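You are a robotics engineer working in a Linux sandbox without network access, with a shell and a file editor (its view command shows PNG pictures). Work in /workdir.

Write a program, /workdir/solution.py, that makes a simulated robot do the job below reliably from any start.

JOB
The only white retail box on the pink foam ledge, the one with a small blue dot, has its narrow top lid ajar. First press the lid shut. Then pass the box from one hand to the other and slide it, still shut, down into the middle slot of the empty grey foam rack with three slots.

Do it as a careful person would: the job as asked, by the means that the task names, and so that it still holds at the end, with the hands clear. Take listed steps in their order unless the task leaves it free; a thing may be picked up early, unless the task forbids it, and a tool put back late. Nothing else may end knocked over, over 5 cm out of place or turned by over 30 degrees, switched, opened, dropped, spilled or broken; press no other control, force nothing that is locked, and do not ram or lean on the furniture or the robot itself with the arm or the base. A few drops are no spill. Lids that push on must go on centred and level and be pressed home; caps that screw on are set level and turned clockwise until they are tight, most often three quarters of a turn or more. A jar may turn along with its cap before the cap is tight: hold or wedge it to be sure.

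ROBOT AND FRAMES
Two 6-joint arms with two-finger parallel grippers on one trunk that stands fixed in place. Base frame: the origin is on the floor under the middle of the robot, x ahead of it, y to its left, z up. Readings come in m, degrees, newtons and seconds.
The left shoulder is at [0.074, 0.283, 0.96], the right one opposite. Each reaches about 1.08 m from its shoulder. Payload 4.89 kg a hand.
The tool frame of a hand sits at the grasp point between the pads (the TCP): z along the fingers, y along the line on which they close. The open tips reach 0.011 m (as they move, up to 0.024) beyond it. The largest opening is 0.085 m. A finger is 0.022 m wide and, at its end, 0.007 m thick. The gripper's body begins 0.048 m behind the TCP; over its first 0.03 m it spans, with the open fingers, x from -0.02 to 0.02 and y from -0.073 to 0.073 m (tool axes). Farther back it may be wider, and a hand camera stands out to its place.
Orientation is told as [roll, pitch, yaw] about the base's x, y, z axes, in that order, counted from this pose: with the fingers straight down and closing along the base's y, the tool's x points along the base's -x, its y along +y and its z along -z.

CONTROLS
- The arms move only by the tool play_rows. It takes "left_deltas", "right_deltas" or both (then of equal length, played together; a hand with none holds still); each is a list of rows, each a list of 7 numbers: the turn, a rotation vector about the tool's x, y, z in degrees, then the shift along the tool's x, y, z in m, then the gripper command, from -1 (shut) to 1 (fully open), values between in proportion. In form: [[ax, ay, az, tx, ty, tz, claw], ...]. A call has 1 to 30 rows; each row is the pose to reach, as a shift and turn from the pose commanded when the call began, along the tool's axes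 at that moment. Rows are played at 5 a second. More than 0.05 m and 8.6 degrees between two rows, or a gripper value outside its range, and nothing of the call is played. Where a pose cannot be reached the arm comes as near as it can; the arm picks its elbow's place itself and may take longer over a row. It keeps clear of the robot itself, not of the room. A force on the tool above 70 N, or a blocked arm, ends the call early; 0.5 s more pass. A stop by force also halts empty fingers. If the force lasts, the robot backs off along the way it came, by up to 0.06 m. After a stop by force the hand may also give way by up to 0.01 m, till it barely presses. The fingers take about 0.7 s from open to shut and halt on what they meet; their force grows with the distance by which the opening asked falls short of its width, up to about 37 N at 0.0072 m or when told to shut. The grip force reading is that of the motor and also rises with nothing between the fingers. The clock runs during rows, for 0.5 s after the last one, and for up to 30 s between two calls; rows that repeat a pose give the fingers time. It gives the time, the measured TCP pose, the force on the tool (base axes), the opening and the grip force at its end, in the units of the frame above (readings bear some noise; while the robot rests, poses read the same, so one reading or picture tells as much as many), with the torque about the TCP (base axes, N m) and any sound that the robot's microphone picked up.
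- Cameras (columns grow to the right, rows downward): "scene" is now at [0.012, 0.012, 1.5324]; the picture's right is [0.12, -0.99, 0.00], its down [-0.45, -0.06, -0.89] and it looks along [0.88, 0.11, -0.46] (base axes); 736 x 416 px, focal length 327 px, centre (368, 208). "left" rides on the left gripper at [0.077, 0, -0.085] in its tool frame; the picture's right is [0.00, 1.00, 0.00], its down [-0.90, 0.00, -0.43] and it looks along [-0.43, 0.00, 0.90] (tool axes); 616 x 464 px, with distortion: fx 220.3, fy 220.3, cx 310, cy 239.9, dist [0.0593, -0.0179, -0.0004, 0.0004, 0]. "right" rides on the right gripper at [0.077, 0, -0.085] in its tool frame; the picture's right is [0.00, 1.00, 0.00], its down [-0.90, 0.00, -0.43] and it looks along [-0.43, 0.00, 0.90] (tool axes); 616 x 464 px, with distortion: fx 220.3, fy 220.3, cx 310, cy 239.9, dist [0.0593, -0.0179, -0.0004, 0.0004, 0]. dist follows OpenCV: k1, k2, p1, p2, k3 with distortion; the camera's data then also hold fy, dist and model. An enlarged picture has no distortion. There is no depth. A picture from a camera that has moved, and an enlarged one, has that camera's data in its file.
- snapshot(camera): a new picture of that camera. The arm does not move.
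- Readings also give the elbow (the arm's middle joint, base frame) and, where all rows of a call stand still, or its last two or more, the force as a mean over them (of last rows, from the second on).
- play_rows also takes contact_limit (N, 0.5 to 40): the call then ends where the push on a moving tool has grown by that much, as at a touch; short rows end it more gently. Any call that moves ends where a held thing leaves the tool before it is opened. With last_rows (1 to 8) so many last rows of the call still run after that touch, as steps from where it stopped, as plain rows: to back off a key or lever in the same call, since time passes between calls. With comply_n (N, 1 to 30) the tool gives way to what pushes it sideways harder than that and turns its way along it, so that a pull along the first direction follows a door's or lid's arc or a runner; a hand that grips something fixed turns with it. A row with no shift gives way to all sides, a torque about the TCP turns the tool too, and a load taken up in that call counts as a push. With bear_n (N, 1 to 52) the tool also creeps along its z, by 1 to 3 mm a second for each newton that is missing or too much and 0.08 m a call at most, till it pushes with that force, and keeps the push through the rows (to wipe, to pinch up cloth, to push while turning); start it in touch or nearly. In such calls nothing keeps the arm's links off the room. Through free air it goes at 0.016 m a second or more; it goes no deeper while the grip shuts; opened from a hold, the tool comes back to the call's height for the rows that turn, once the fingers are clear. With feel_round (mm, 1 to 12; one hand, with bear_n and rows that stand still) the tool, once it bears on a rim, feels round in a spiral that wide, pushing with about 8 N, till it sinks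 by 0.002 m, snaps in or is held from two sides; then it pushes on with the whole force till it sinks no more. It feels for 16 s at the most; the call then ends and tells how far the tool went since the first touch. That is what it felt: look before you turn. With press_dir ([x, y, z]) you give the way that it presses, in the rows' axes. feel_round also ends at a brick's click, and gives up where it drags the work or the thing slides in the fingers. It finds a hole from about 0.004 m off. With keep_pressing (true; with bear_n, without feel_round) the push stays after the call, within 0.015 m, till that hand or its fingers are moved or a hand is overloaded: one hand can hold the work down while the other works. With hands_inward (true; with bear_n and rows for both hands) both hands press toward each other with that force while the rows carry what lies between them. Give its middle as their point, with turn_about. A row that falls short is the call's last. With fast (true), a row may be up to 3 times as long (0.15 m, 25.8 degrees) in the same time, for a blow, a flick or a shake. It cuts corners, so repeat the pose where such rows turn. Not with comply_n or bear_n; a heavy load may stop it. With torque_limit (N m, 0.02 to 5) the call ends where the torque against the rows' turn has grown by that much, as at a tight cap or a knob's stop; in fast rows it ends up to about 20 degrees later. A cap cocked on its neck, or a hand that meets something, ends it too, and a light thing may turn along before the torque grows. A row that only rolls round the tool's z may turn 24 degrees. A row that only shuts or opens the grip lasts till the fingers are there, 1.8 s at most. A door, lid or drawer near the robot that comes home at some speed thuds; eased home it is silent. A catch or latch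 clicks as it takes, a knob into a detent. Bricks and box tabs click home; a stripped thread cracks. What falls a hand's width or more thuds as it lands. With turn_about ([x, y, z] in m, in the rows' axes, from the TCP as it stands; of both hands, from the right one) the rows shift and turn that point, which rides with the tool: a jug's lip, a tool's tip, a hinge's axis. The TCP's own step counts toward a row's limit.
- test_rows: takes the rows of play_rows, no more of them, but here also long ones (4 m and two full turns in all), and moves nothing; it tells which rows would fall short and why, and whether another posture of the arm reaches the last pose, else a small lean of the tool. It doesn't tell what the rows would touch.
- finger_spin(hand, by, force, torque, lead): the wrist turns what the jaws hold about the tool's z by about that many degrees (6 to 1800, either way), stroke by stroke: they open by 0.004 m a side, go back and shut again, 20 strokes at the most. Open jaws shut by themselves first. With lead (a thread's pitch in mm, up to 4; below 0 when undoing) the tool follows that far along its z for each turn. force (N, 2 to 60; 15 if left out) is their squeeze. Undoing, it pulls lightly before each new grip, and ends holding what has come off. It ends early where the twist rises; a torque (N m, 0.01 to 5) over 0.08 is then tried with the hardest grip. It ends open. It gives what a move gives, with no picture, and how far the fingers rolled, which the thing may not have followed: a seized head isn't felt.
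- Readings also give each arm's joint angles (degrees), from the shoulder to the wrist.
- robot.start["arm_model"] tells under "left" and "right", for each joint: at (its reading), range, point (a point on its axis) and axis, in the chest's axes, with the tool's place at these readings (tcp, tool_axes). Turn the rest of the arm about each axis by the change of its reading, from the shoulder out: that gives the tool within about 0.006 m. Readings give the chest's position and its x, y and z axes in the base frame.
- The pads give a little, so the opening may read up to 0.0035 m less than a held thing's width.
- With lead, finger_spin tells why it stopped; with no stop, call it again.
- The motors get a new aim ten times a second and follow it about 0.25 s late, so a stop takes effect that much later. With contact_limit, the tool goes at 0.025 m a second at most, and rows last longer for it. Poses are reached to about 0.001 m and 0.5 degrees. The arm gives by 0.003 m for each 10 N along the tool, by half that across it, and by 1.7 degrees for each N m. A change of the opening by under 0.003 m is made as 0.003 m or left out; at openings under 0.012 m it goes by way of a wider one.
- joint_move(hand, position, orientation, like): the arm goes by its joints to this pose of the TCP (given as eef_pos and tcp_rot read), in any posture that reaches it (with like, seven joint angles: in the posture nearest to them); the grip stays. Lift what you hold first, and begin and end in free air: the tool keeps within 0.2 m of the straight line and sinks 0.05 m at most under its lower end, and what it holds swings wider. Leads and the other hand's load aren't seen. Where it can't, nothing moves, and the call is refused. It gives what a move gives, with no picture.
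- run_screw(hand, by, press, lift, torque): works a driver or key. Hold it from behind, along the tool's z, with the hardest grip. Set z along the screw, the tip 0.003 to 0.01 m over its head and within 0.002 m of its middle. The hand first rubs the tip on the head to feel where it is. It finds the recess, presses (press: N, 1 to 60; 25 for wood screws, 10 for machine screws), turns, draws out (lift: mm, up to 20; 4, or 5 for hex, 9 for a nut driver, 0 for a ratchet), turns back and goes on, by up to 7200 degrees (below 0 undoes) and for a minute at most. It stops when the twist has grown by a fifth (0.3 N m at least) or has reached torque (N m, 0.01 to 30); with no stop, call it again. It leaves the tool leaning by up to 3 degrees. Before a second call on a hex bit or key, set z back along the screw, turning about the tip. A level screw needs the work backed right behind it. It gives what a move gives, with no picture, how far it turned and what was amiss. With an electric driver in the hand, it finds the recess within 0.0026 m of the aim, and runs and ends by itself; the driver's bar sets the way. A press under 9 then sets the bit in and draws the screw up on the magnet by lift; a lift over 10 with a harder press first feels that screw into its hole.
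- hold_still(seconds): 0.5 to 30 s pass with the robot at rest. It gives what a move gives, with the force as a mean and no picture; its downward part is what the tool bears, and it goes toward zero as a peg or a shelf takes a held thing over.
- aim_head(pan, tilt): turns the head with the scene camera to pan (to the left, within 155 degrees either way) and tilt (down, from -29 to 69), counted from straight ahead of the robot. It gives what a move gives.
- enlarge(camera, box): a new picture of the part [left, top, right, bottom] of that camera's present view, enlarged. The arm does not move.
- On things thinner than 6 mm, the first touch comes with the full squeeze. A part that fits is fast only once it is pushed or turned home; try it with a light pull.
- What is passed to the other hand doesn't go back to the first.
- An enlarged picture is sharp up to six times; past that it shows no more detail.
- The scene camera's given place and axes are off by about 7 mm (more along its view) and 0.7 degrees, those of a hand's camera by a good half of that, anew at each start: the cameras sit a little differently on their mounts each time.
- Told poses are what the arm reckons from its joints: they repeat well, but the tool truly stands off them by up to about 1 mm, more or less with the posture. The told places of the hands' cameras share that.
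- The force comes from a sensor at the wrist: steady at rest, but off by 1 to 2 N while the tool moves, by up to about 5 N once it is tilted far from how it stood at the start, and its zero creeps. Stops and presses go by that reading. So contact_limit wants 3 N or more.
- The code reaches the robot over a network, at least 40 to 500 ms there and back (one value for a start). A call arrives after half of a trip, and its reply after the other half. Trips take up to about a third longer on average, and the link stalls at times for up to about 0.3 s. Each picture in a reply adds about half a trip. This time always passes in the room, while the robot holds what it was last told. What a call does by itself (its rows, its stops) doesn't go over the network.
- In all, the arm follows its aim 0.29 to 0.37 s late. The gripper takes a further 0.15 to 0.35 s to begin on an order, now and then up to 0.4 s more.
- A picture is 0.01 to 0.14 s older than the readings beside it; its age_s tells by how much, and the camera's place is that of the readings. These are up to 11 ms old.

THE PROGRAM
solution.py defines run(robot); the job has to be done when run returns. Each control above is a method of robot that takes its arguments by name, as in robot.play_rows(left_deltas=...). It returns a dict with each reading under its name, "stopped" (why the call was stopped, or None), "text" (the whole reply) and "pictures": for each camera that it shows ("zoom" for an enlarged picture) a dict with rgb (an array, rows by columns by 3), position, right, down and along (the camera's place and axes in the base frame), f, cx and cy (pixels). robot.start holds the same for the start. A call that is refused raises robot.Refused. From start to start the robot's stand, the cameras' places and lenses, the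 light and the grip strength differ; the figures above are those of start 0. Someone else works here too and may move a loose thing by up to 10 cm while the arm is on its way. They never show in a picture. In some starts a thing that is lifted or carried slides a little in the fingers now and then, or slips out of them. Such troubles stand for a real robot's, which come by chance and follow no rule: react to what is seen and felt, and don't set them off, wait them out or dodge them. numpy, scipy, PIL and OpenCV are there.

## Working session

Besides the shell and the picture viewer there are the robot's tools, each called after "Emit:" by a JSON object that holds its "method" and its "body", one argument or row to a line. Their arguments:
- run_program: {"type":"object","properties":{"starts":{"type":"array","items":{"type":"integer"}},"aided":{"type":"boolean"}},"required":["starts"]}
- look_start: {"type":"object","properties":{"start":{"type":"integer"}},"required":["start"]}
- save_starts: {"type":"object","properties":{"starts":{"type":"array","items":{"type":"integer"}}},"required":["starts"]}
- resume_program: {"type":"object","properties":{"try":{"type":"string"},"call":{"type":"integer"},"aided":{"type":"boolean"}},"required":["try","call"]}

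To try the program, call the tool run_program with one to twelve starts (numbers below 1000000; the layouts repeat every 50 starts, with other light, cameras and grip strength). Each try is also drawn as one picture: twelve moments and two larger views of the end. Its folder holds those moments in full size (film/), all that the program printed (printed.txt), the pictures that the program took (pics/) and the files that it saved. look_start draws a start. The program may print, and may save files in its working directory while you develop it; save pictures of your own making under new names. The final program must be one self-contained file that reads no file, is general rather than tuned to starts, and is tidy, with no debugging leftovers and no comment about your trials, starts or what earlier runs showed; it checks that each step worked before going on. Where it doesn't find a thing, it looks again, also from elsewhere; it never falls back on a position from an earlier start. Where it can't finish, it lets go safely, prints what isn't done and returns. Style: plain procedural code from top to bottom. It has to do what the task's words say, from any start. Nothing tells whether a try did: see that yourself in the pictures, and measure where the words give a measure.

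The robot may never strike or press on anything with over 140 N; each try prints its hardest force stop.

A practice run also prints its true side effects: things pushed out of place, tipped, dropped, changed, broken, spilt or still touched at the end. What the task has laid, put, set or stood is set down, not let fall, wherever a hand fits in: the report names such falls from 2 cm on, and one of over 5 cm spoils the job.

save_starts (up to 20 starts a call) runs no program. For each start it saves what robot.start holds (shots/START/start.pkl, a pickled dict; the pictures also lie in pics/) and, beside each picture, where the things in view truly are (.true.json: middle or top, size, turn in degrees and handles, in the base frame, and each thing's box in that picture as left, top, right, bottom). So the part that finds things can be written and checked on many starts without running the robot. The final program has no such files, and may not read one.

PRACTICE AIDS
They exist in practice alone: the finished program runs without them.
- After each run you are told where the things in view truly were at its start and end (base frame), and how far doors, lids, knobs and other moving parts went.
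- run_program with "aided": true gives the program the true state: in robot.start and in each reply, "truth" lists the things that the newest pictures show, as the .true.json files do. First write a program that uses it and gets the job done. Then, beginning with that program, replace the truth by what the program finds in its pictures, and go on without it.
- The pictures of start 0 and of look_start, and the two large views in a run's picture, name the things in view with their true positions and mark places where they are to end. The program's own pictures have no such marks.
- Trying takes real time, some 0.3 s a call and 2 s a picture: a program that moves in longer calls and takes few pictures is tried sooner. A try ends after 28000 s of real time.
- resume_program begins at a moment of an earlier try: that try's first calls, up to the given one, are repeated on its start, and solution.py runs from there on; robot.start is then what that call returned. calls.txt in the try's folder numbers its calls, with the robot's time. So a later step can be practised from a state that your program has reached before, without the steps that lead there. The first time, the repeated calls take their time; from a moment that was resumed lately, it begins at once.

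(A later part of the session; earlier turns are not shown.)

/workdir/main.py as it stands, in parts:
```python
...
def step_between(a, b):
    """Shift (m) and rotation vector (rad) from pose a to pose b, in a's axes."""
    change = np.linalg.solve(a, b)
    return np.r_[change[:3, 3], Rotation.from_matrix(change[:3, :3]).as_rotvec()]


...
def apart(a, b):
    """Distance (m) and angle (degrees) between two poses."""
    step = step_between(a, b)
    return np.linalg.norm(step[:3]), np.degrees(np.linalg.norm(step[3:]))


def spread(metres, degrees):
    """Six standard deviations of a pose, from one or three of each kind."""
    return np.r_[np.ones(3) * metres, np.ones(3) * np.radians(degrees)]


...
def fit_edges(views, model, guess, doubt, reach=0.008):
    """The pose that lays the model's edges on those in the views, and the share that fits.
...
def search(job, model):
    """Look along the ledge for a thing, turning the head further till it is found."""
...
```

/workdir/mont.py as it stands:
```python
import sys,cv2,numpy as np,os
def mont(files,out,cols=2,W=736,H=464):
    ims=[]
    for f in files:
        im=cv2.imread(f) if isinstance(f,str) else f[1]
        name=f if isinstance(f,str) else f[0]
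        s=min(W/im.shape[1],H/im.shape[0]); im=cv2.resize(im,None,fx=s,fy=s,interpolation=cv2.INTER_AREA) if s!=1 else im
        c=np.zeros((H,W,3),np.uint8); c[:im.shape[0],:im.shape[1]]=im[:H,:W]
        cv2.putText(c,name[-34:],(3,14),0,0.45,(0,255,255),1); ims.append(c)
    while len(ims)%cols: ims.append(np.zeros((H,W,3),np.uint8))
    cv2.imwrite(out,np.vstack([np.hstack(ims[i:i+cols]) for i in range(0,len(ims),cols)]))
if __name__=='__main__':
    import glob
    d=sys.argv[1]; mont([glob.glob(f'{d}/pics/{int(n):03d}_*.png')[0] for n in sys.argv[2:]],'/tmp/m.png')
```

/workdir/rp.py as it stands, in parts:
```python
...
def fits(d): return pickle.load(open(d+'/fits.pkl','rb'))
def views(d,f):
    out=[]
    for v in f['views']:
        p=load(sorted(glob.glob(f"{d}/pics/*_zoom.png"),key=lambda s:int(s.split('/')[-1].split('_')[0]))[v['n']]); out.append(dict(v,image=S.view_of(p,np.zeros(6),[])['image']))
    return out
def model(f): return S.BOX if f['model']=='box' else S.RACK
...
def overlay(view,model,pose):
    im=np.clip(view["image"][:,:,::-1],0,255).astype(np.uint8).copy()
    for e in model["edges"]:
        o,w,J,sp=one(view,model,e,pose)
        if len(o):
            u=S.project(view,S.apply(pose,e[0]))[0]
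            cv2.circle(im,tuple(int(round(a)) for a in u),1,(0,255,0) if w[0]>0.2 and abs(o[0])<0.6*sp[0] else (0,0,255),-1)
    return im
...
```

Emit:
{"method": "run_program", "body": {
  "starts": [5630,6741,19075,51234,62871,73519,84466,95023,106782,217345,328908,439517],
  "aided": true
}}

```text
start 5630: the program ran to its end; ended at 330 s after 258 calls; force stops 0; side effects: none; picture: runs/023_start5630/film.png
truly, at the start (base frame, m): blue-dot retail box lid middle [0.857, 0.158, 0.88], turned to 23.3 degrees (shut 0.0, open 110.0); blue-dot retail box middle [0.856, 0.158, 0.812], turned -72.0 degrees; middle rack slot top [0.865, -0.1, 0.762], turned -90.0 degrees; grey tape ball middle [0.828, -0.289, 0.755], turned -90.0 degrees; foam box rack middle [0.866, -0.1, 0.775], turned -90.0 degrees; yellow film scrap middle [0.802, -0.425, 0.765], turned -90.0 degrees; blue-dot retail box tuck tab middle [0.846, 0.155, 0.878], turned to 103.0 degrees (shut 90.0, open 22.0)
truly, at the end (base frame, m): blue-dot retail box lid middle [0.876, -0.101, 0.887], turned to -0.0 degrees (shut 0.0, open 110.0); blue-dot retail box middle [0.87, -0.101, 0.824], turned -90.0 degrees; middle rack slot top [0.865, -0.1, 0.762], turned -90.0 degrees; yellow film scrap middle [0.802, -0.425, 0.765], turned -90.0 degrees; yellow film scrap middle [0.797, -0.507, 0.767], turned -90.0 degrees
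truly, parts that move: blue-dot retail box lid turns from 0 (shut) to 110 (open) degrees: 23.3 at the start, -0 to 23.3 on the way, -0 at the end; blue-dot retail box tuck tab turns from 90 (shut) to 22 (open) degrees: 103 at the start, 87.9 to 103 on the way, 88.1 at the end; blue-dot retail box left dust flap turns from 0 (shut) to 90 (open) degrees: 13.4 at the start, 0.9 to 13.4 on the way, 0.9 at the end; first green pallet slides from 0 (shut) to 343 (open) mm: -0 at the start, -0 to -0 on the way, -0 at the end; blue-dot retail box right dust flap turns from 0 (shut) to 90 (open) degrees: 13.4 at the start, 0.8 to 13.4 on the way, 0.9 at the end; pink-dot retail box left dust flap turns from 0 (shut) to 90 (open) degrees: 80 at the start, 80 to 80 on the way, 80 at the end; second green pallet slides from 0 (shut) to 343 (open) mm: 0 at the start, 0 to 0 on the way, 0 at the end; pink-dot retail box tuck tab turns from 90 (shut) to 22 (open) degrees: 16 at the start, 16 to 16 on the way, 16 at the end
Done: the box was shut and passed on, and sits in the middle slot.

start 6741: the program ran to its end; ended at 389 s after 290 calls; force stops 0; side effects: none; picture: runs/023_start6741/film.png
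truly, at the start (base frame, m): blue-dot retail box lid middle [0.857, 0.158, 0.88], turned to 23.3 degrees (shut 0.0, open 110.0); blue-dot retail box middle [0.856, 0.158, 0.812], turned -72.0 degrees; middle rack slot top [0.865, -0.1, 0.762], turned -90.0 degrees; grey tape ball middle [0.828, -0.289, 0.755], turned -90.0 degrees; foam box rack middle [0.866, -0.1, 0.775], turned -90.0 degrees; yellow film scrap middle [0.802, -0.425, 0.765], turned -90.0 degrees; blue-dot retail box tuck tab middle [0.846, 0.155, 0.878], turned to 103.0 degrees (shut 90.0, open 22.0); blue-dot retail box right dust flap middle [0.878, 0.089, 0.876], turned to 13.4 degrees (shut 0.0, open 90.0); yellow film scrap middle [0.797, -0.507, 0.767], turned -90.0 degrees; white backing scrap middle [1.014, -0.358, 0.8], turned -90.0 degrees; white backing scrap middle [0.996, -0.392, 0.799], turned -90.0 degrees; mobile phone middle [0.856, 0.358, 0.754], turned -89.0 degrees; backing strip hank middle [1.019, -0.018, 0.801], turned -90.0 degrees
truly, at the end (base frame, m): blue-dot retail box lid middle [0.876, -0.1, 0.887], turned to -0.0 degrees (shut 0.0, open 110.0); blue-dot retail box middle [0.87, -0.1, 0.824], turned -90.0 degrees; middle rack slot top [0.865, -0.1, 0.762], turned -90.0 degrees; yellow film scrap middle [0.802, -0.425, 0.765], turned -90.0 degrees; yellow film scrap middle [0.797, -0.507, 0.767], turned -90.0 degrees
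truly, parts that move: blue-dot retail box lid turns from 0 (shut) to 110 (open) degrees: 23.3 at the start, -0 to 23.3 on the way, -0 at the end; blue-dot retail box tuck tab turns from 90 (shut) to 22 (open) degrees: 103 at the start, 87.9 to 103 on the way, 88.1 at the end; blue-dot retail box right dust flap turns from 0 (shut) to 90 (open) degrees: 13.4 at the start, 0.8 to 13.4 on the way, 0.9 at the end; blue-dot retail box left dust flap turns from 0 (shut) to 90 (open) degrees: 13.4 at the start, 0.9 to 13.4 on the way, 0.9 at the end; first green pallet slides from 0 (shut) to 343 (open) mm: -0 at the start, -0 to -0 on the way, -0 at the end; pink-dot retail box left dust flap turns from 0 (shut) to 90 (open) degrees: 80 at the start, 80 to 80 on the way, 80 at the end; pink-dot retail box tuck tab turns from 90 (shut) to 22 (open) degrees: 16 at the start, 16 to 16 on the way, 16 at the end; pink-dot retail box lid turns from 0 (shut) to 110 (open) degrees: 84.4 at the start, 84.4 to 84.4 on the way, 84.4 at the end
Done: the box was shut and passed on, and sits in the middle slot.

start 19075: the program ran to its end; ended at 245 s after 260 calls; force stops 0; side effects: none; picture: runs/023_start19075/film.png
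truly, at the start (base frame, m): blue-dot retail box lid middle [0.857, 0.208, 0.88], turned to 23.3 degrees (shut 0.0, open 110.0); blue-dot retail box middle [0.856, 0.208, 0.812], turned -72.0 degrees; middle rack slot top [0.865, -0.05, 0.762], turned -90.0 degrees; blue-dot retail box tuck tab middle [0.846, 0.205, 0.878], turned to 103.0 degrees (shut 90.0, open 22.0); foam box rack middle [0.866, -0.05, 0.775], turned -90.0 degrees
truly, at the end (base frame, m): blue-dot retail box lid middle [0.876, -0.05, 0.887], turned to -0.0 degrees (shut 0.0, open 110.0); blue-dot retail box middle [0.87, -0.05, 0.824], turned -90.0 degrees; middle rack slot top [0.865, -0.05, 0.762], turned -90.0 degrees; yellow film scrap middle [0.797, -0.457, 0.767], turned -90.0 degrees; yellow film scrap middle [0.802, -0.375, 0.765], turned -90.0 degrees
truly, parts that move: blue-dot retail box lid turns from 0 (shut) to 110 (open) degrees: 23.3 at the start, -0 to 23.3 on the way, -0 at the end; blue-dot retail box tuck tab turns from 90 (shut) to 22 (open) degrees: 103 at the start, 87.9 to 103 on the way, 88.1 at the end; blue-dot retail box left dust flap turns from 0 (shut) to 90 (open) degrees: 13.4 at the start, 0.9 to 13.4 on the way, 0.9 at the end; first green pallet slides from 0 (shut) to 343 (open) mm: -0 at the start, -0 to -0 on the way, -0 at the end; pink-dot retail box left dust flap turns from 0 (shut) to 90 (open) degrees: 80 at the start, 80 to 80 on the way, 80 at the end; blue-dot retail box right dust flap turns from 0 (shut) to 90 (open) degrees: 13.4 at the start, 0.8 to 13.4 on the way, 0.9 at the end; second green pallet slides from 0 (shut) to 343 (open) mm: 0 at the start, 0 to 0 on the way, 0 at the end; pink-dot retail box tuck tab turns from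 90 (shut) to 22 (open) degrees: 16 at the start, 16 to 16 on the way, 16 at the end
Done: the box was shut and passed on, and sits in the middle slot.

start 51234: the program ran to its end; ended at 253 s after 260 calls; force stops 0; side effects: none; picture: runs/023_start51234/film.png
truly, at the start (base frame, m): blue-dot retail box lid middle [0.857, 0.209, 0.88], turned to 23.3 degrees (shut 0.0, open 110.0); blue-dot retail box middle [0.856, 0.208, 0.812], turned -72.0 degrees; middle rack slot top [0.865, -0.05, 0.762], turned -90.0 degrees; mobile phone middle [0.856, 0.408, 0.754], turned -89.0 degrees; blue-dot retail box tuck tab middle [0.846, 0.205, 0.878], turned to 103.0 degrees (shut 90.0, open 22.0)
truly, at the end (base frame, m): blue-dot retail box lid middle [0.876, -0.05, 0.887], turned to -0.0 degrees (shut 0.0, open 110.0); blue-dot retail box middle [0.87, -0.05, 0.824], turned -90.0 degrees; middle rack slot top [0.865, -0.05, 0.762], turned -90.0 degrees; yellow film scrap middle [0.797, -0.457, 0.767], turned -90.0 degrees; yellow film scrap middle [0.802, -0.375, 0.765], turned -90.0 degrees
truly, parts that move: blue-dot retail box lid turns from 0 (shut) to 110 (open) degrees: 23.3 at the start, -0 to 23.3 on the way, -0 at the end; blue-dot retail box tuck tab turns from 90 (shut) to 22 (open) degrees: 103 at the start, 87.9 to 103 on the way, 88 at the end; blue-dot retail box left dust flap turns from 0 (shut) to 90 (open) degrees: 13.4 at the start, 0.9 to 13.4 on the way, 0.9 at the end; first green pallet slides from 0 (shut) to 343 (open) mm: -0 at the start, -0 to -0 on the way, -0 at the end; blue-dot retail box right dust flap turns from 0 (shut) to 90 (open) degrees: 13.4 at the start, 0.8 to 13.4 on the way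, 0.9 at the end; pink-dot retail box left dust flap turns from 0 (shut) to 90 (open) degrees: 80 at the start, 80 to 80 on the way, 80 at the end; pink-dot retail box tuck tab turns from 90 (shut) to 22 (open) degrees: 16 at the start, 16 to 16 on the way, 16 at the end; second green pallet slides from 0 (shut) to 343 (open) mm: 0 at the start, 0 to 0 on the way, 0 at the end
Done: the box was shut and passed on, and sits in the middle slot.

start 62871: the program ran to its end; ended at 281 s after 242 calls; force stops 0; side effects: none; picture: runs/023_start62871/film.png
truly, at the start (base frame, m): blue-dot retail box lid middle [0.857, 0.208, 0.88], turned to 23.3 degrees (shut 0.0, open 110.0); blue-dot retail box middle [0.856, 0.208, 0.812], turned -72.0 degrees; middle rack slot top [0.865, -0.05, 0.762], turned -90.0 degrees; grey tape ball middle [0.828, -0.239, 0.755], turned -90.0 degrees; foam box rack middle [0.866, -0.05, 0.775], turned -90.0 degrees; yellow film scrap middle [0.802, -0.375, 0.765], turned -90.0 degrees; blue-dot retail box tuck tab middle [0.846, 0.205, 0.878], turned to 103.0 degrees (shut 90.0, open 22.0); blue-dot retail box right dust flap middle [0.878, 0.139, 0.876], turned to 13.4 degrees (shut 0.0, open 90.0); mobile phone middle [0.856, 0.408, 0.754], turned -89.0 degrees; yellow film scrap middle [0.797, -0.457, 0.767], turned -90.0 degrees; white backing scrap middle [1.014, -0.308, 0.8], turned -90.0 degrees; white backing scrap middle [0.996, -0.342, 0.799], turned -90.0 degrees
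truly, at the end (base frame, m): blue-dot retail box lid middle [0.876, -0.05, 0.887], turned to -0.0 degrees (shut 0.0, open 110.0); blue-dot retail box middle [0.871, -0.05, 0.824], turned -90.0 degrees; middle rack slot top [0.865, -0.05, 0.762], turned -90.0 degrees; yellow film scrap middle [0.797, -0.457, 0.767], turned -90.0 degrees; yellow film scrap middle [0.802, -0.375, 0.765], turned -90.0 degrees
truly, parts that move: blue-dot retail box lid turns from 0 (shut) to 110 (open) degrees: 23.3 at the start, -0 to 23.3 on the way, -0 at the end; blue-dot retail box tuck tab turns from 90 (shut) to 22 (open) degrees: 103 at the start, 87.9 to 103 on the way, 88 at the end; blue-dot retail box right dust flap turns from 0 (shut) to 90 (open) degrees: 13.4 at the start, 0.8 to 13.4 on the way, 0.9 at the end; blue-dot retail box left dust flap turns from 0 (shut) to 90 (open) degrees: 13.4 at the start, 0.9 to 13.4 on the way, 0.9 at the end; first green pallet slides from 0 (shut) to 343 (open) mm: -0 at the start, -0 to -0 on the way, -0 at the end; pink-dot retail box left dust flap turns from 0 (shut) to 90 (open) degrees: 80 at the start, 80 to 80 on the way, 80 at the end; second green pallet slides from 0 (shut) to 343 (open) mm: 0 at the start, 0 to 0 on the way, 0 at the end; pink-dot retail box tuck tab turns from 90 (shut) to 22 (open) degrees: 16 at the start, 16 to 16 on the way, 16 at the end
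Done: the box was shut and passed on, and sits in the middle slot.

start 73519: the program ran to its end; ended at 254 s after 250 calls; force stops 0; side effects: none; picture: runs/023_start73519/film.png
truly, at the start (base frame, m): blue-dot retail box lid middle [0.857, 0.159, 0.88], turned to 23.3 degrees (shut 0.0, open 110.0); blue-dot retail box middle [0.856, 0.158, 0.812], turned -72.0 degrees; middle rack slot top [0.865, -0.1, 0.762], turned -90.0 degrees
truly, at the end (base frame, m): blue-dot retail box lid middle [0.876, -0.1, 0.887], turned to -0.0 degrees (shut 0.0, open 110.0); blue-dot retail box middle [0.87, -0.1, 0.824], turned -90.0 degrees; middle rack slot top [0.865, -0.1, 0.762], turned -90.0 degrees; yellow film scrap middle [0.802, -0.425, 0.765], turned -90.0 degrees; yellow film scrap middle [0.797, -0.507, 0.767], turned -90.0 degrees
truly, parts that move: blue-dot retail box lid turns from 0 (shut) to 110 (open) degrees: 23.3 at the start, -0 to 23.3 on the way, -0 at the end; blue-dot retail box left dust flap turns from 0 (shut) to 90 (open) degrees: 13.4 at the start, 0.9 to 13.4 on the way, 0.9 at the end; blue-dot retail box tuck tab turns from 90 (shut) to 22 (open) degrees: 103 at the start, 87.9 to 103 on the way, 88.1 at the end; first green pallet slides from 0 (shut) to 343 (open) mm: -0 at the start, -0 to -0 on the way, -0 at the end; pink-dot retail box left dust flap turns from 0 (shut) to 90 (open) degrees: 80 at the start, 80 to 80 on the way, 80 at the end; pink-dot retail box tuck tab turns from 90 (shut) to 22 (open) degrees: 16 at the start, 16 to 16 on the way, 16 at the end; blue-dot retail box right dust flap turns from 0 (shut) to 90 (open) degrees: 13.4 at the start, 0.8 to 13.4 on the way, 0.9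 at the end; second green pallet slides from 0 (shut) to 343 (open) mm: 0 at the start, 0 to 0 on the way, 0 at the end
Done: the box was shut and passed on, and sits in the middle slot.

start 84466: the program ran to its end; ended at 303 s after 243 calls; force stops 0; side effects: none; picture: runs/023_start84466/film.png
truly, at the start (base frame, m): blue-dot retail box lid middle [0.907, 0.158, 0.88], turned to 23.3 degrees (shut 0.0, open 110.0); blue-dot retail box middle [0.906, 0.158, 0.812], turned -72.0 degrees; middle rack slot top [0.915, -0.1, 0.762], turned -90.0 degrees; blue-dot retail box left dust flap middle [0.883, 0.227, 0.876], turned to 13.4 degrees (shut 0.0, open 90.0); blue-dot retail box tuck tab middle [0.896, 0.155, 0.878], turned to 103.0 degrees (shut 90.0, open 22.0); mobile phone middle [0.906, 0.358, 0.754], turned -89.0 degrees; foam box rack middle [0.916, -0.1, 0.775], turned -90.0 degrees; grey tape ball middle [0.878, -0.289, 0.755], turned -90.0 degrees; yellow film scrap middle [0.852, -0.425, 0.765], turned -90.0 degrees
truly, at the end (base frame, m): blue-dot retail box lid middle [0.926, -0.101, 0.887], turned to -0.0 degrees (shut 0.0, open 110.0); blue-dot retail box middle [0.92, -0.101, 0.824], turned -90.0 degrees; middle rack slot top [0.915, -0.1, 0.762], turned -90.0 degrees
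truly, parts that move: blue-dot retail box lid turns from 0 (shut) to 110 (open) degrees: 23.3 at the start, -0 to 23.3 on the way, -0 at the end; blue-dot retail box left dust flap turns from 0 (shut) to 90 (open) degrees: 13.4 at the start, 0.9 to 13.4 on the way, 0.9 at the end; blue-dot retail box tuck tab turns from 90 (shut) to 22 (open) degrees: 103 at the start, 87.9 to 103 on the way, 88 at the end; first green pallet slides from 0 (shut) to 343 (open) mm: -0 at the start, -0 to -0 on the way, -0 at the end; pink-dot retail box left dust flap turns from 0 (shut) to 90 (open) degrees: 80 at the start, 80 to 80 on the way, 80 at the end; blue-dot retail box right dust flap turns from 0 (shut) to 90 (open) degrees: 13.4 at the start, 0.8 to 13.4 on the way, 0.9 at the end; second green pallet slides from 0 (shut) to 343 (open) mm: 0 at the start, 0 to 0 on the way, 0 at the end; pink-dot retail box tuck tab turns from 90 (shut) to 22 (open) degrees: 16 at the start, 16 to 16 on the way, 16 at the end
Done: the box was shut and passed on, and sits in the middle slot.

start 95023: the program ran to its end; ended at 281 s after 298 calls; force stops 0; side effects: none; picture: runs/023_start95023/film.png
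truly, at the start (base frame, m): blue-dot retail box lid middle [0.857, 0.159, 0.88], turned to 23.3 degrees (shut 0.0, open 110.0); blue-dot retail box middle [0.856, 0.158, 0.812], turned -72.0 degrees; middle rack slot top [0.865, -0.1, 0.762], turned -90.0 degrees; blue-dot retail box left dust flap middle [0.833, 0.228, 0.876], turned to 13.4 degrees (shut 0.0, open 90.0); blue-dot retail box tuck tab middle [0.846, 0.155, 0.878], turned to 103.0 degrees (shut 90.0, open 22.0); mobile phone middle [0.856, 0.358, 0.754], turned -89.0 degrees; grey tape ball middle [0.828, -0.288, 0.755], turned -90.0 degrees
truly, at the end (base frame, m): blue-dot retail box lid middle [0.876, -0.1, 0.887], turned to -0.0 degrees (shut 0.0, open 110.0); blue-dot retail box middle [0.87, -0.1, 0.824], turned -90.0 degrees; middle rack slot top [0.865, -0.1, 0.762], turned -90.0 degrees; yellow film scrap middle [0.802, -0.425, 0.765], turned -90.0 degrees; yellow film scrap middle [0.797, -0.507, 0.767], turned -90.0 degrees
truly, parts that move: blue-dot retail box lid turns from 0 (shut) to 110 (open) degrees: 23.3 at the start, -0 to 23.3 on the way, -0 at the end; blue-dot retail box left dust flap turns from 0 (shut) to 90 (open) degrees: 13.4 at the start, 0.9 to 13.4 on the way, 0.9 at the end; blue-dot retail box tuck tab turns from 90 (shut) to 22 (open) degrees: 103 at the start, 87.9 to 103 on the way, 88 at the end; first green pallet slides from 0 (shut) to 343 (open) mm: -0 at the start, -0 to -0 on the way, -0 at the end; pink-dot retail box left dust flap turns from 0 (shut) to 90 (open) degrees: 80 at the start, 80 to 80 on the way, 80 at the end; blue-dot retail box right dust flap turns from 0 (shut) to 90 (open) degrees: 13.4 at the start, 0.8 to 13.4 on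 the way, 0.9 at the end; second green pallet slides from 0 (shut) to 343 (open) mm: 0 at the start, 0 to 0 on the way, 0 at the end; pink-dot retail box tuck tab turns from 90 (shut) to 22 (open) degrees: 16 at the start, 16 to 16 on the way, 16 at the end
Trying to pass the box to the other hand: the box has slid in the fingers
Done: the box was shut and passed on, and sits in the middle slot.

start 106782: the program ran to its end; ended at 316 s after 244 calls; force stops 0; side effects: none; picture: runs/023_start106782/film.png
truly, at the start (base frame, m): blue-dot retail box lid middle [0.807, 0.159, 0.88], turned to 23.3 degrees (shut 0.0, open 110.0); blue-dot retail box middle [0.806, 0.158, 0.812], turned -72.0 degrees; middle rack slot top [0.815, -0.1, 0.762], turned -90.0 degrees; blue-dot retail box tuck tab middle [0.796, 0.155, 0.878], turned to 103.0 degrees (shut 90.0, open 22.0); mobile phone middle [0.806, 0.358, 0.754], turned -89.0 degrees; grey tape ball middle [0.778, -0.288, 0.755], turned -90.0 degrees; foam box rack middle [0.816, -0.1, 0.775], turned -90.0 degrees
truly, at the end (base frame, m): blue-dot retail box lid middle [0.825, -0.101, 0.887], turned to -0.0 degrees (shut 0.0, open 110.0); blue-dot retail box middle [0.82, -0.101, 0.824], turned -90.0 degrees; middle rack slot top [0.815, -0.1, 0.762], turned -90.0 degrees; yellow film scrap middle [0.752, -0.425, 0.765], turned -90.0 degrees; yellow film scrap middle [0.747, -0.507, 0.767], turned -90.0 degrees; grey tape ball middle [0.778, -0.288, 0.755], turned -90.0 degrees
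truly, parts that move: blue-dot retail box lid turns from 0 (shut) to 110 (open) degrees: 23.3 at the start, -0 to 23.3 on the way, -0 at the end; blue-dot retail box tuck tab turns from 90 (shut) to 22 (open) degrees: 103 at the start, 87.9 to 103 on the way, 88 at the end; blue-dot retail box left dust flap turns from 0 (shut) to 90 (open) degrees: 13.4 at the start, 0.9 to 13.4 on the way, 0.9 at the end; first green pallet slides from 0 (shut) to 343 (open) mm: -0 at the start, -0 to -0 on the way, -0 at the end; blue-dot retail box right dust flap turns from 0 (shut) to 90 (open) degrees: 13.4 at the start, 0.8 to 13.4 on the way, 0.9 at the end; pink-dot retail box left dust flap turns from 0 (shut) to 90 (open) degrees: 80 at the start, 80 to 80 on the way, 80 at the end; second green pallet slides from 0 (shut) to 343 (open) mm: 0 at the start, 0 to 0 on the way, 0 at the end; pink-dot retail box tuck tab turns from 90 (shut) to 22 (open) degrees: 16 at the start, 16 to 16 on the way, 16 at the end
Done: the box was shut and passed on, and sits in the middle slot.

start 217345: the program ran to its end; ended at 235 s after 242 calls; force stops 0; side effects: none; picture: runs/023_start217345/film.png
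truly, at the start (base frame, m): blue-dot retail box lid middle [0.857, 0.158, 0.88], turned to 23.3 degrees (shut 0.0, open 110.0); blue-dot retail box middle [0.856, 0.158, 0.812], turned -72.0 degrees; middle rack slot top [0.865, -0.1, 0.762], turned -90.0 degrees; blue-dot retail box tuck tab middle [0.846, 0.155, 0.878], turned to 103.0 degrees (shut 90.0, open 22.0); mobile phone middle [0.856, 0.358, 0.754], turned -89.0 degrees
truly, at the end (base frame, m): blue-dot retail box lid middle [0.876, -0.1, 0.887], turned to -0.0 degrees (shut 0.0, open 110.0); blue-dot retail box middle [0.87, -0.1, 0.824], turned -90.0 degrees; middle rack slot top [0.865, -0.1, 0.762], turned -90.0 degrees; yellow film scrap middle [0.802, -0.425, 0.765], turned -90.0 degrees; yellow film scrap middle [0.797, -0.507, 0.767], turned -90.0 degrees
truly, parts that move: blue-dot retail box lid turns from 0 (shut) to 110 (open) degrees: 23.3 at the start, -0 to 23.3 on the way, -0 at the end; blue-dot retail box tuck tab turns from 90 (shut) to 22 (open) degrees: 103 at the start, 87.9 to 103 on the way, 88 at the end; blue-dot retail box left dust flap turns from 0 (shut) to 90 (open) degrees: 13.4 at the start, 0.9 to 13.4 on the way, 0.9 at the end; first green pallet slides from 0 (shut) to 343 (open) mm: -0 at the start, -0 to -0 on the way, -0 at the end; blue-dot retail box right dust flap turns from 0 (shut) to 90 (open) degrees: 13.4 at the start, 0.8 to 13.4 on the way, 0.9 at the end; pink-dot retail box left dust flap turns from 0 (shut) to 90 (open) degrees: 80 at the start, 80 to 80 on the way, 80 at the end; pink-dot retail box tuck tab turns from 90 (shut) to 22 (open) degrees: 16 at the start, 16 to 16 on the way, 16 at the end; second green pallet slides from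 0 (shut) to 343 (open) mm: 0 at the start, 0 to 0 on the way, 0 at the end
Done: the box was shut and passed on, and sits in the middle slot.

start 328908: the program ran to its end; ended at 303 s after 295 calls; force stops 0; side effects: none; picture: runs/023_start328908/film.png
truly, at the start (base frame, m): blue-dot retail box lid middle [0.907, 0.158, 0.88], turned to 23.3 degrees (shut 0.0, open 110.0); blue-dot retail box middle [0.906, 0.158, 0.812], turned -72.0 degrees; middle rack slot top [0.915, -0.1, 0.762], turned -90.0 degrees; blue-dot retail box tuck tab middle [0.896, 0.155, 0.878], turned to 103.0 degrees (shut 90.0, open 22.0)
truly, at the end (base frame, m): blue-dot retail box lid middle [0.926, -0.1, 0.887], turned to -0.0 degrees (shut 0.0, open 110.0); blue-dot retail box middle [0.92, -0.1, 0.824], turned -90.0 degrees; middle rack slot top [0.915, -0.1, 0.762], turned -90.0 degrees
truly, parts that move: blue-dot retail box lid turns from 0 (shut) to 110 (open) degrees: 23.3 at the start, -0 to 23.3 on the way, -0 at the end; blue-dot retail box tuck tab turns from 90 (shut) to 22 (open) degrees: 103 at the start, 87.9 to 103 on the way, 88.1 at the end; first green pallet slides from 0 (shut) to 343 (open) mm: -0 at the start, -0 to -0 on the way, -0 at the end; blue-dot retail box right dust flap turns from 0 (shut) to 90 (open) degrees: 13.4 at the start, 0.8 to 13.4 on the way, 0.9 at the end; pink-dot retail box left dust flap turns from 0 (shut) to 90 (open) degrees: 80 at the start, 80 to 80 on the way, 80 at the end; second green pallet slides from 0 (shut) to 343 (open) mm: 0 at the start, 0 to 0 on the way, 0 at the end; pink-dot retail box tuck tab turns from 90 (shut) to 22 (open) degrees: 16 at the start, 16 to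 16 on the way, 16 at the end; pink-dot retail box lid turns from 0 (shut) to 110 (open) degrees: 84.4 at the start, 84.4 to 84.4 on the way, 84.4 at the end
Trying to pass the box to the other hand: the box has slid in the fingers
Done: the box was shut and passed on, and sits in the middle slot.

start 439517: the program ran to its end; ended at 319 s after 252 calls; force stops 0; side effects: none; picture: runs/023_start439517/film.png
truly, at the start (base frame, m): blue-dot retail box lid middle [0.857, 0.208, 0.88], turned to 23.3 degrees (shut 0.0, open 110.0); blue-dot retail box middle [0.856, 0.208, 0.812], turned -72.0 degrees; middle rack slot top [0.865, -0.05, 0.762], turned -90.0 degrees; blue-dot retail box left dust flap middle [0.833, 0.277, 0.876], turned to 13.4 degrees (shut 0.0, open 90.0); blue-dot retail box tuck tab middle [0.846, 0.205, 0.878], turned to 103.0 degrees (shut 90.0, open 22.0); mobile phone middle [0.856, 0.408, 0.754], turned -89.0 degrees; grey tape ball middle [0.828, -0.239, 0.755], turned -90.0 degrees; foam box rack middle [0.866, -0.05, 0.775], turned -90.0 degrees; yellow film scrap middle [0.802, -0.375, 0.765], turned -90.0 degrees
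truly, at the end (base frame, m): blue-dot retail box lid middle [0.875, -0.051, 0.887], turned to -0.0 degrees (shut 0.0, open 110.0); blue-dot retail box middle [0.87, -0.051, 0.824], turned -90.0 degrees; middle rack slot top [0.865, -0.05, 0.762], turned -90.0 degrees; yellow film scrap middle [0.797, -0.457, 0.767], turned -90.0 degrees; yellow film scrap middle [0.802, -0.375, 0.765], turned -90.0 degrees
truly, parts that move: blue-dot retail box lid turns from 0 (shut) to 110 (open) degrees: 23.3 at the start, -0 to 23.3 on the way, -0 at the end; blue-dot retail box left dust flap turns from 0 (shut) to 90 (open) degrees: 13.4 at the start, 0.9 to 13.4 on the way, 0.9 at the end; blue-dot retail box tuck tab turns from 90 (shut) to 22 (open) degrees: 103 at the start, 87.9 to 103 on the way, 88 at the end; first green pallet slides from 0 (shut) to 343 (open) mm: -0 at the start, -0 to -0 on the way, -0 at the end; blue-dot retail box right dust flap turns from 0 (shut) to 90 (open) degrees: 13.4 at the start, 0.8 to 13.4 on the way, 0.9 at the end; pink-dot retail box left dust flap turns from 0 (shut) to 90 (open) degrees: 80 at the start, 80 to 80 on the way, 80 at the end; second green pallet slides from 0 (shut) to 343 (open) mm: 0 at the start, 0 to 0 on the way, 0 at the end; pink-dot retail box tuck tab turns from 90 (shut) to 22 (open) degrees: 16 at the start, 16 to 16 on the way, 16 at the end
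Done: the box was shut and passed on, and sits in the middle slot.
```

```bash
cd /workdir && python - <<'E'
import glob,re
for d in sorted(glob.glob('runs/023_*')):
    L=open(d+'/log.txt').read().split('\n')
    sh=[l.split('best ')[1].split()[0] for l in L if ' sight ' in l]
    rms=[round(float(l.split('rms')[1]),2) for l in L if 'calib rms' in l]
    lid=[l.split('lid')[1].strip() for l in L if re.search(r'#\d+\s+lid ',l)]
    def last(l):
        m=re.search(r'\[([0-9., ]+)\]\s*$',l); return [float(x) for x in m.group(1).split(',')] if m else None
    tr=min(max(last(l)) for l in L if '  track ' in l and last(l))
    rel=[max(last(l)) for l in L if '  rel ' in l and last(l)]
    print(d.split('start')[1],'sight',' '.join(sh),'rms',rms,'lid',' '.join(lid),'track min',tr,'rel',len(rel),min(rel),'X',sum('  X ' in l for l in L), '!',[l.split('!')[1][:70] for l in L if ' ! ' in l and 'heard' in l][:0])
E
grep -h ' ! ' runs/023_*/log.txt | sed 's/.*! //' | sed 's/[0-9.]\+/N/g' | cut -c1-150 | sort | uniq -c; grep -n -B8 -A14 'X close_on_box\|X pick_up\|X pass_box' runs/023_start95023/log.txt | cut -c1-190 | head -40
```

```text
106782 sight 1.0 1.0 1.0 0.99 1.0 1.0 0.99 rms [0.64] lid 23.5 2.0 2.0 1.5 2.5 1.0 track min 0.82 rel 5 0.91 X 0 ! []
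19075 sight 1.0 1.0 1.0 0.98 1.0 0.96 0.98 rms [0.6] lid 23.0 2.0 2.0 2.0 2.0 1.0 track min 0.83 rel 7 0.89 X 0 ! []
217345 sight 1.0 1.0 1.0 0.99 1.0 0.97 0.97 rms [0.48] lid 22.5 1.0 1.0 1.5 1.5 -1.5 track min 0.75 rel 5 0.9 X 0 ! []
328908 sight 1.0 0.99 1.0 0.99 0.99 1.0 0.97 rms [0.49] lid 23.5 1.5 1.5 1.5 2.5 1.5 0.0 track min 0.88 rel 5 0.9 X 1 ! []
439517 sight 1.0 0.99 1.0 0.99 1.0 1.0 0.99 rms [0.58] lid 22.5 1.0 1.0 1.5 1.5 -1.0 track min 0.78 rel 6 0.9 X 0 ! []
51234 sight 1.0 1.0 0.99 0.98 1.0 1.0 0.98 rms [0.62] lid 23.0 1.0 1.0 2.0 1.5 0.0 track min 0.83 rel 7 0.87 X 0 ! []
5630 sight 1.0 0.97 1.0 0.99 1.0 1.0 0.98 rms [0.54] lid 23.0 1.0 1.0 1.5 2.0 1.5 track min 0.88 rel 7 0.85 X 0 ! []
62871 sight 1.0 1.0 1.0 0.95 1.0 1.0 0.99 rms [0.52] lid 23.0 1.5 1.5 2.0 1.5 2.0 track min 0.86 rel 5 0.92 X 0 ! []
6741 sight 1.0 0.99 0.99 0.98 1.0 1.0 0.97 rms [0.54] lid 23.0 1.5 1.5 2.0 1.5 1.0 track min 0.86 rel 11 0.89 X 0 ! []
73519 sight 1.0 1.0 1.0 0.99 1.0 1.0 0.98 rms [0.46] lid 22.5 1.5 1.5 1.5 2.0 -1.5 track min 0.81 rel 6 0.92 X 0 ! []
84466 sight 1.0 0.99 1.0 0.95 1.0 1.0 0.97 rms [0.61] lid 22.5 1.5 1.5 2.0 1.5 1.0 track min 0.83 rel 5 0.93 X 0 ! []
95023 sight 1.0 1.0 1.0 0.99 0.97 1.0 0.98 rms [0.61] lid 23.0 1.5 1.5 1.5 2.0 2.0 0.0 track min 0.85 rel 6 0.91 X 1 ! []
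     12 play_rows stopped in row N (left hand): the force on the tool changed by as much as was asked; the commanded pose now lies on the row's line, as far a
      1 play_rows stopped in row N (right hand): the force on the tool changed by as much as was asked; the commanded pose now lies on the row's line, as far 
31- 117.2 #79    track box ['left'] moved 0.4 [855.4 157.5 812.8 | yaw -72.0 inpl 0.0 lean 0.0] TRUE [0.856, 0.158, 0.812] yaw -72.0 tilt 0 lid -0.0 [0.94, 0.94, 0.28, 0.38, 0.94, 0.94, 0.94
32- 120.8 #85    track box ['left'] moved 0.2 [855.5 157.5 812.6 | yaw -72.0 inpl 0.1 lean 0.0] TRUE [0.856, 0.158, 0.812] yaw -72.0 tilt 0 lid -0.0 [0.92, 0.92, 0.25, 0.35, 0.93, 0.92, 0.92
33- 126.8 #87    feel left False short [-0.18 -0.23 -0.54  0.05  0.23 -0.02] F [0.8, 0.7, -0.6] 
34- 126.8 #91    track box ['left'] moved 0.4 [855.8 157.6 812.4 | yaw -72.0 inpl -0.0 lean 0.1] TRUE [0.856, 0.158, 0.812] yaw -72.0 tilt 0 lid -0.0 [0.87, 0.87, 0.22, 0.29, 0.88, 0.87, 0.8
35- 131.1 #93    fingers left 22.3 -> 24.7 6.5N 
36- 132.8 #98    track box ['left'] moved 0.3 [855.8 157.6 847.0 | yaw -72.1 inpl 0.1 lean 0.1] TRUE [0.856, 0.158, 0.847] yaw -72.0 tilt 0 lid -0.0 [0.92, 0.92, 0.24, 0.33, 0.91, 0.92, 0.91
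37- 132.8 #100   track rack [] moved 0.0 [867.5 -100.5 791.5 | yaw -90.0 inpl -0.0 lean -4.5]  [1.0, 1.0, 0.23, 0.18, 1.0, 1.0, 1.0, 0.19, 0.22]
38- 137.4 #109   track box ['left'] moved 40.1 [855.5 123.5 812.6 | yaw -89.1 inpl 0.1 lean 0.5] TRUE [0.855, 0.124, 0.813] yaw -89.0 tilt 0 lid -0.0 [0.98, 0.98, 0.25, 0.34, 0.98, 0.98, 0.9
39: 137.4 #109   X pass_box the box has slid in the fingers 
40- 137.4 #109 LET_GO ()
41- 140.2 #110 SET_DOWN ()
42- 140.2 #114   track box ['left'] moved 0.1 [855.5 123.5 812.6 | yaw -89.1 inpl 0.1 lean 0.5] TRUE [0.855, 0.124, 0.813] yaw -89.0 tilt 0 lid -0.0 [0.97, 0.97, 0.27, 0.37, 0.97, 0.97, 0.96
43- 140.2 #114 WITHDRAW ('left',)
44- 143.2 #115   fingers left 65.0 -> 65.3 0.0N 
45- 154.7 #119 PASS_BOX ()
46- 154.7 #119 PICK_UP ('left',)
47- 154.7 #121   track box [] moved 0.4 [855.2 123.4 812.9 | yaw -88.8 inpl 0.4 lean 0.1] TRUE [0.856, 0.124, 0.812] yaw -89.0 tilt 0 lid -0.0 [0.98, 0.98, 0.24, 0.31, 0.98, 0.98, 0.98, 0.23
48- 154.7 #121   lid 2.0 
49- 154.7 #121 CLOSE_ON_BOX ('left',)
50- 156.9 #122   fingers left 65.0 -> 65.3 0.1N 
51- 163.0 #127   track box ['left'] moved 0.5 [855.6 123.5 812.5 | yaw -89.3 inpl 0.1 lean 0.2] TRUE [0.856, 0.124, 0.812] yaw -89.0 tilt 0 lid -0.0 [0.97, 0.97, 0.35, 0.41, 0.97, 0.97, 0.97
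52- 166.6 #133   track box ['left'] moved 0.1 [855.6 123.5 812.6 | yaw -89.3 inpl 0.1 lean 0.1] TRUE [0.856, 0.124, 0.812] yaw -89.0 tilt 0 lid -0.0 [0.91, 0.91, 0.3, 0.36, 0.92, 0.91, 0.92,
53- 172.7 #135   feel left False short [-0.34 -0.49 -0.18 -0.13  0.43  0.17] F [1.8, 1.6, -0.9] 
```

```bash
cd /workdir && python - <<'E'
import glob,re
for d in sorted(glob.glob('runs/023_*')):
    L=open(d+'/log.txt').read().split('\n'); phase=''
    def last(l):
        m=re.search(r'\[([0-9., ]+)\]\s*$',l); return [float(x) for x in m.group(1).split(',')] if m else None
    for l in L:
        m=re.search(r'#\d+\s*([A-Z_]{5,}) (.*)',l)
        if m: phase=m.group(1)+m.group(2)[:10]
        if '  track ' in l and last(l) and max(last(l))<0.85: print(d.split('start')[1],phase,l[6:60],max(last(l)))
E
```

```text
106782 CLOSE_ON_BOX('right',)  #121   track box ['right', 'left'] moved 0.3 [805.1 1 0.82
19075 PICK_UP('left',)  #73    track box [] moved 3.0 [853.4 207.2 814.6 | ya 0.84
19075 CLOSE_ON_BOX('left',)  #105   track box ['left'] moved 0.4 [853.3 154.1 848. 0.83
217345 WITHDRAW('left',)  #179   track box ['right', 'left'] moved 1.4 [875.9 - 0.75
439517 CLOSE_ON_BOX('right',)  #121   track box ['right', 'left'] moved 0.3 [853.0 1 0.84
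439517 WITHDRAW('left',)  #187   track rack ['right', 'left'] moved 0.3 [867.3  0.78
51234 CLOSE_ON_BOX('left',)  #79    track box ['left'] moved 1.8 [855.5 207.9 811. 0.84
51234 CLOSE_ON_BOX('right',)  #121   track box ['right', 'left'] moved 0.1 [854.0 1 0.83
73519 WITHDRAW('left',)  #179   track box ['right', 'left'] moved 0.7 [875.8 - 0.84
73519 WITHDRAW('left',)  #185   track rack ['right', 'left'] moved 0.6 [868.4  0.81
84466 PICK_UP('left',)  #74    track box [] moved 1.4 [904.5 157.9 813.4 | ya 0.83
84466 CLOSE_ON_BOX('right',)  #114   track box ['right', 'left'] moved 0.8 [903.5 1 0.84
```

```bash
cd /workdir && grep -n -A12 '#179 ' runs/023_start217345/log.txt | cut -c1-230 | head -8; cat > t15.py <<'E'
import rp,main as S,numpy as np
from mont import mont
ims=[]
for d,n,m in (('runs/023_start217345',179,'box'),('runs/023_start439517',187,'rack')):
    F=[f for f in rp.fits(d) if f['n']==n and f['model']==m]
    f=max(F,key=lambda f:f['share'])
    V=rp.views(d,f)
    print(d,[round(float(x['share']),2) for x in F])
    for v in V:
        s=S.fit_edges([v],rp.model(f),f['pose'],S.spread(0.01,4),0.003)
        print('  single',round(s[1],2),S.step_between(f['pose'],s[0])*rp.U)
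    ims+=[(f"{v['n']} {f['model']} {f['share']:.2f}",rp.overlay(v,rp.model(f),f['pose'])) for v in V]
mont(ims,'/tmp/m.png',3,600,440)
E
python t15.py
```

```text
58: 190.0 #179   track box ['right', 'left'] moved 1.4 [875.9 -101.3 869.6 | yaw -90.8 inpl -0.5 lean -4.3] TRUE [0.875, -0.101, 0.868] yaw -91.0 tilt 4 lid -0.0 [0.75, 0.75, 0.18, 0.3, 0.75, 0.75, 0.75, 0.32, 0.23]
59- 190.0 #185   track rack ['right', 'left'] moved 0.4 [868.6 -101.0 791.9 | yaw -90.0 inpl -0.2 lean -4.1]  [0.88, 0.6, 0.13, 0.14, 0.28, 0.6, 0.6, 0.15, 0.13]
60- 190.0 #185 LINE_UP ()
61- 194.5 #192   rel [1.0 1.9 77.0 | yaw -0.5 inpl -0.1 lean -0.2] feet [ 0.99  2.4  14.36  1.2   0.93 14.65] F [-0.9, 1.1, 1.1] TRUE [0.875, -0.101, 0.868] yaw -91.0 tilt 4 lid -0.0 [0.97]
62- 197.9 #200   rel [-0.1 -0.7 66.9 | yaw -0.0 inpl -0.2 lean 0.4] feet [ 0.14 -0.2   4.04  0.16 -0.31  4.82] F [0.1, 0.9, 1.4] TRUE [0.872, -0.1, 0.858] yaw -90.0 tilt 4 lid -0.0 [0.93]
63- 197.9 #200 SLIDE_IN ()
64- 200.7 #201   feel right False short [-0.01 -0.09 -0.15 -0.07  0.01 -0.07] F [-0.6, 0.8, 1.8] 
65- 201.8 #208   rel [-0.5 -0.1 59.0 | yaw -0.0 inpl -0.4 lean 0.4] feet [-0.03  0.36 -4.17 -0.02  0.24 -2.74] F [-0.7, 0.9, 1.7] TRUE [0.872, -0.1, 0.85] yaw -90.0 tilt 4 lid -0.0 [0.97]
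runs/023_start217345 [0.75, 0.75, 0.18, 0.3, 0.75, 0.75, 0.75, 0.32, 0.23]
  single 1.0 [ 0.17  2.49 -2.81 -0.87  0.01 -0.06]
  single 1.0 [-2.4  -0.42 -4.98  0.04 -0.12  0.06]
  single 0.93 [-0.92 -0.01  0.13 -0.05  0.15  0.47]
runs/023_start439517 [0.78, 0.48, 0.1, 0.13, 0.48, 0.48, 0.48, 0.12, 0.11]
  single 1.0 [-0.04  0.19  0.21  0.26 -0.01 -0.03]
  single 0.96 [ 0.39 -0.37 -0.07  0.25  0.1   0.15]
  single 0.97 [-0.14  1.    0.21  0.19 -0.08  0.15]
```

View /tmp/m.png

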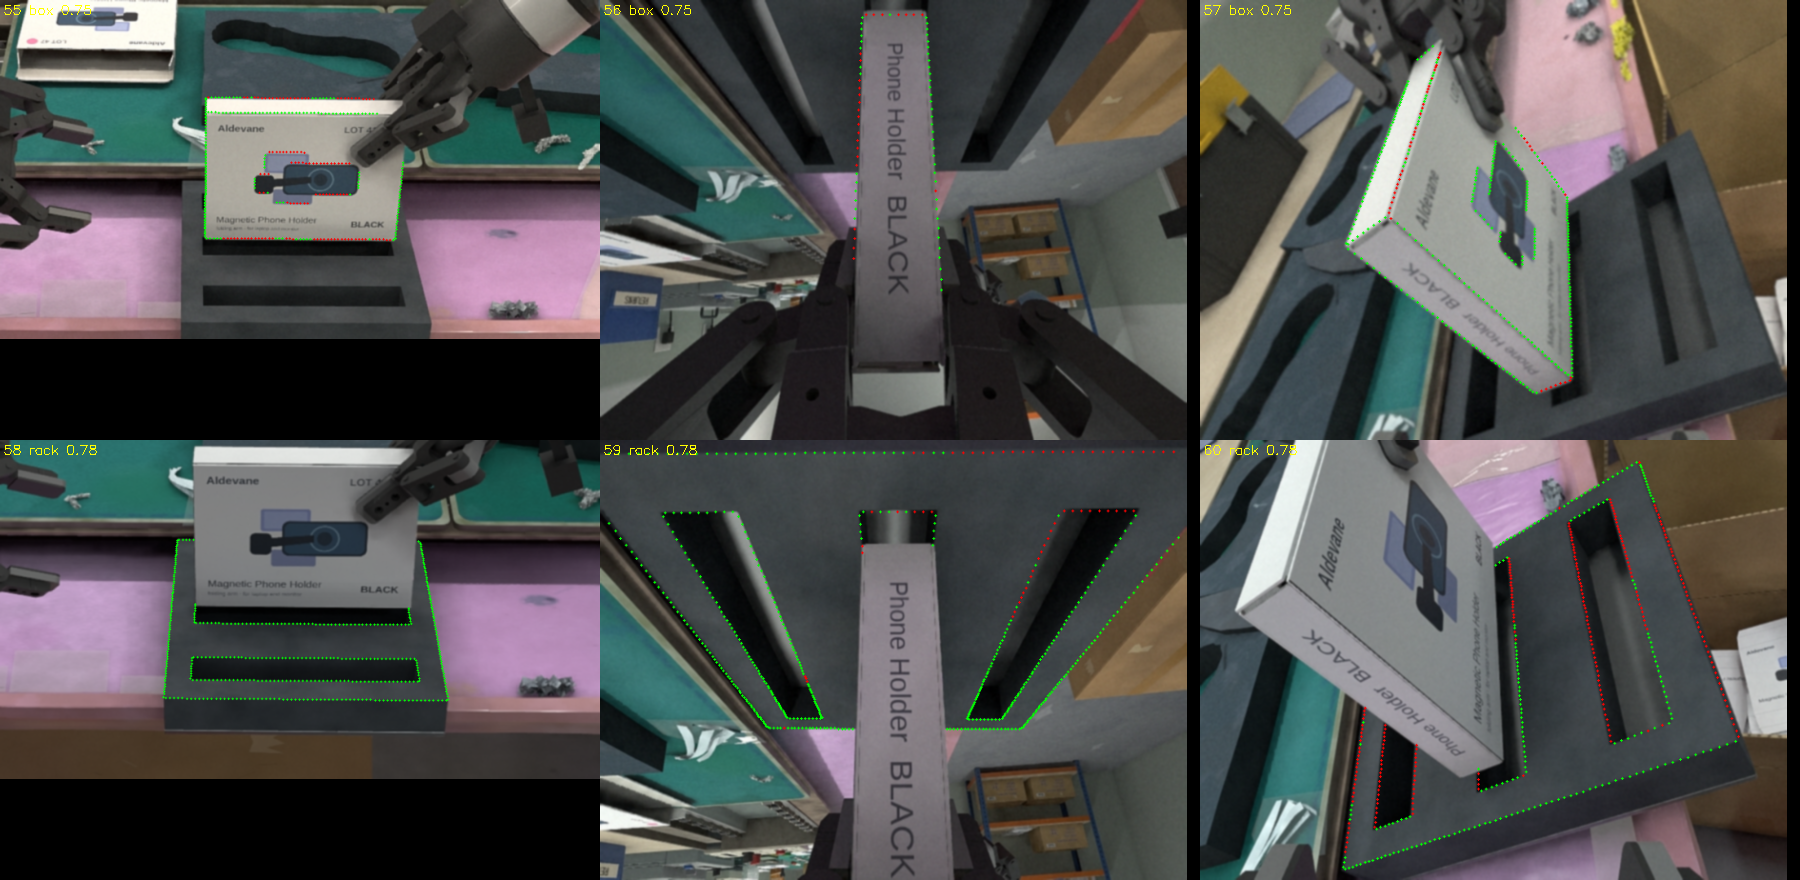

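```bash
cd /workdir && cat > t16.py <<'E'
import rp,main as S,numpy as np,glob,pickle,cv2
from multiprocessing import Pool
cv2.setNumThreads(1)
def job(d):
    F=[f for f in rp.fits(d) if f['doubt'][0]==0.01 and len(f['views'])>1]; G={}
    for f in F: G.setdefault((f['n'],f['model']),[]).append(f)
    out=[]
    for (n,m),g in G.items():
        f=max(g,key=lambda f:f['share']); V=rp.views(d,f)
        own=lambda p:[S.fit_edges([v],rp.model(f),p,S.spread(0.002,0.5),0.003)[1] for v in V]
        wrong=[w for w in g if S.apart(w['pose'],f['pose'])[0]>0.004]
        w=max(wrong,key=lambda f:f['share']) if wrong else None
        out.append((d,n,m,f['share'],own(f['pose']),w and w['share'],w and own(w['pose']),w and S.apart(w['pose'],f['pose'])))
    return out
with Pool(2) as P: R=sum(P.map(job,sorted(glob.glob('runs/01[58]_*')+glob.glob('runs/023_*')),1),[])
pickle.dump(R,open('/tmp/own.pkl','wb'))
q=[0,1,5,25,50]
print(len(R),'joint',np.percentile([r[3] for r in R],q),'own mean',np.percentile([np.mean(r[4]) for r in R],q),'own min',np.percentile([np.min(r[4]) for r in R],q))
for r in sorted(R,key=lambda r:r[3])[:10]: print(r[0][5:],r[1:3],round(r[3],2),np.round(r[4],2))
print('wrong')
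for r in sorted([r for r in R if r[5]],key=lambda r:-np.mean(r[6]))[:10]: print(r[0][5:],r[1:3],round(r[3],2),round(r[5],2),np.round(r[6],2),np.round(r[7],3))
E
time python t16.py
```

```text
745 joint [0.5  0.75 0.81 0.87 0.9 ] own mean [0.5  0.66 0.71 0.91 0.94] own min [0.21 0.43 0.51 0.84 0.88]
018_start30 (527, 'box') 0.5 [0.83 0.41 0.51]
018_start30 (705, 'box') 0.51 [0.77 0.21 0.5 ]
018_start30 (883, 'box') 0.52 [1.   0.42 0.51]
018_start30 (171, 'rack') 0.54 [0.99 0.74 0.91]
018_start30 (349, 'box') 0.56 [0.81 0.36 0.48]
018_start30 (123, 'box') 0.73 [0.87 0.52 1.  ]
023_start217345 (179, 'box') 0.75 [1.   0.91 0.93]
018_start1 (177, 'rack') 0.75 [1.   0.94 0.98]
018_start32 (175, 'rack') 0.75 [1.   0.96 0.98]
018_start30 (165, 'box') 0.75 [0.97 0.51 0.96]
wrong
018_start30 (959, 'box') 0.88 0.79 [0.88 0.74] [0.01 3.06]
018_start30 (875, 'box') 0.88 0.81 [0.87 0.74] [0.01 3.15]
018_start30 (781, 'box') 0.88 0.8 [0.87 0.74] [0.01 3.33]
018_start30 (247, 'box') 0.84 0.79 [0.85 0.74] [0.01 3.64]
018_start30 (603, 'box') 0.88 0.79 [0.97 0.62] [0.   2.56]
018_start30 (252, 'box') 0.85 0.76 [0.84 0.75] [0.01 3.77]
018_start30 (969, 'box') 0.88 0.79 [0.85 0.74] [0.01 3.97]
018_start30 (613, 'box') 0.86 0.76 [0.84 0.74] [0.01 4.21]
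023_start328908 (218, 'box') 0.93 0.69 [0.62 0.84] [0.01 7.57]
018_start29 (173, 'rack') 0.98 0.65 [0.66 0.54 0.76] [0.07 0.04]
real	0m46.164s
user	1m25.519s
sys	0m1.039s
```

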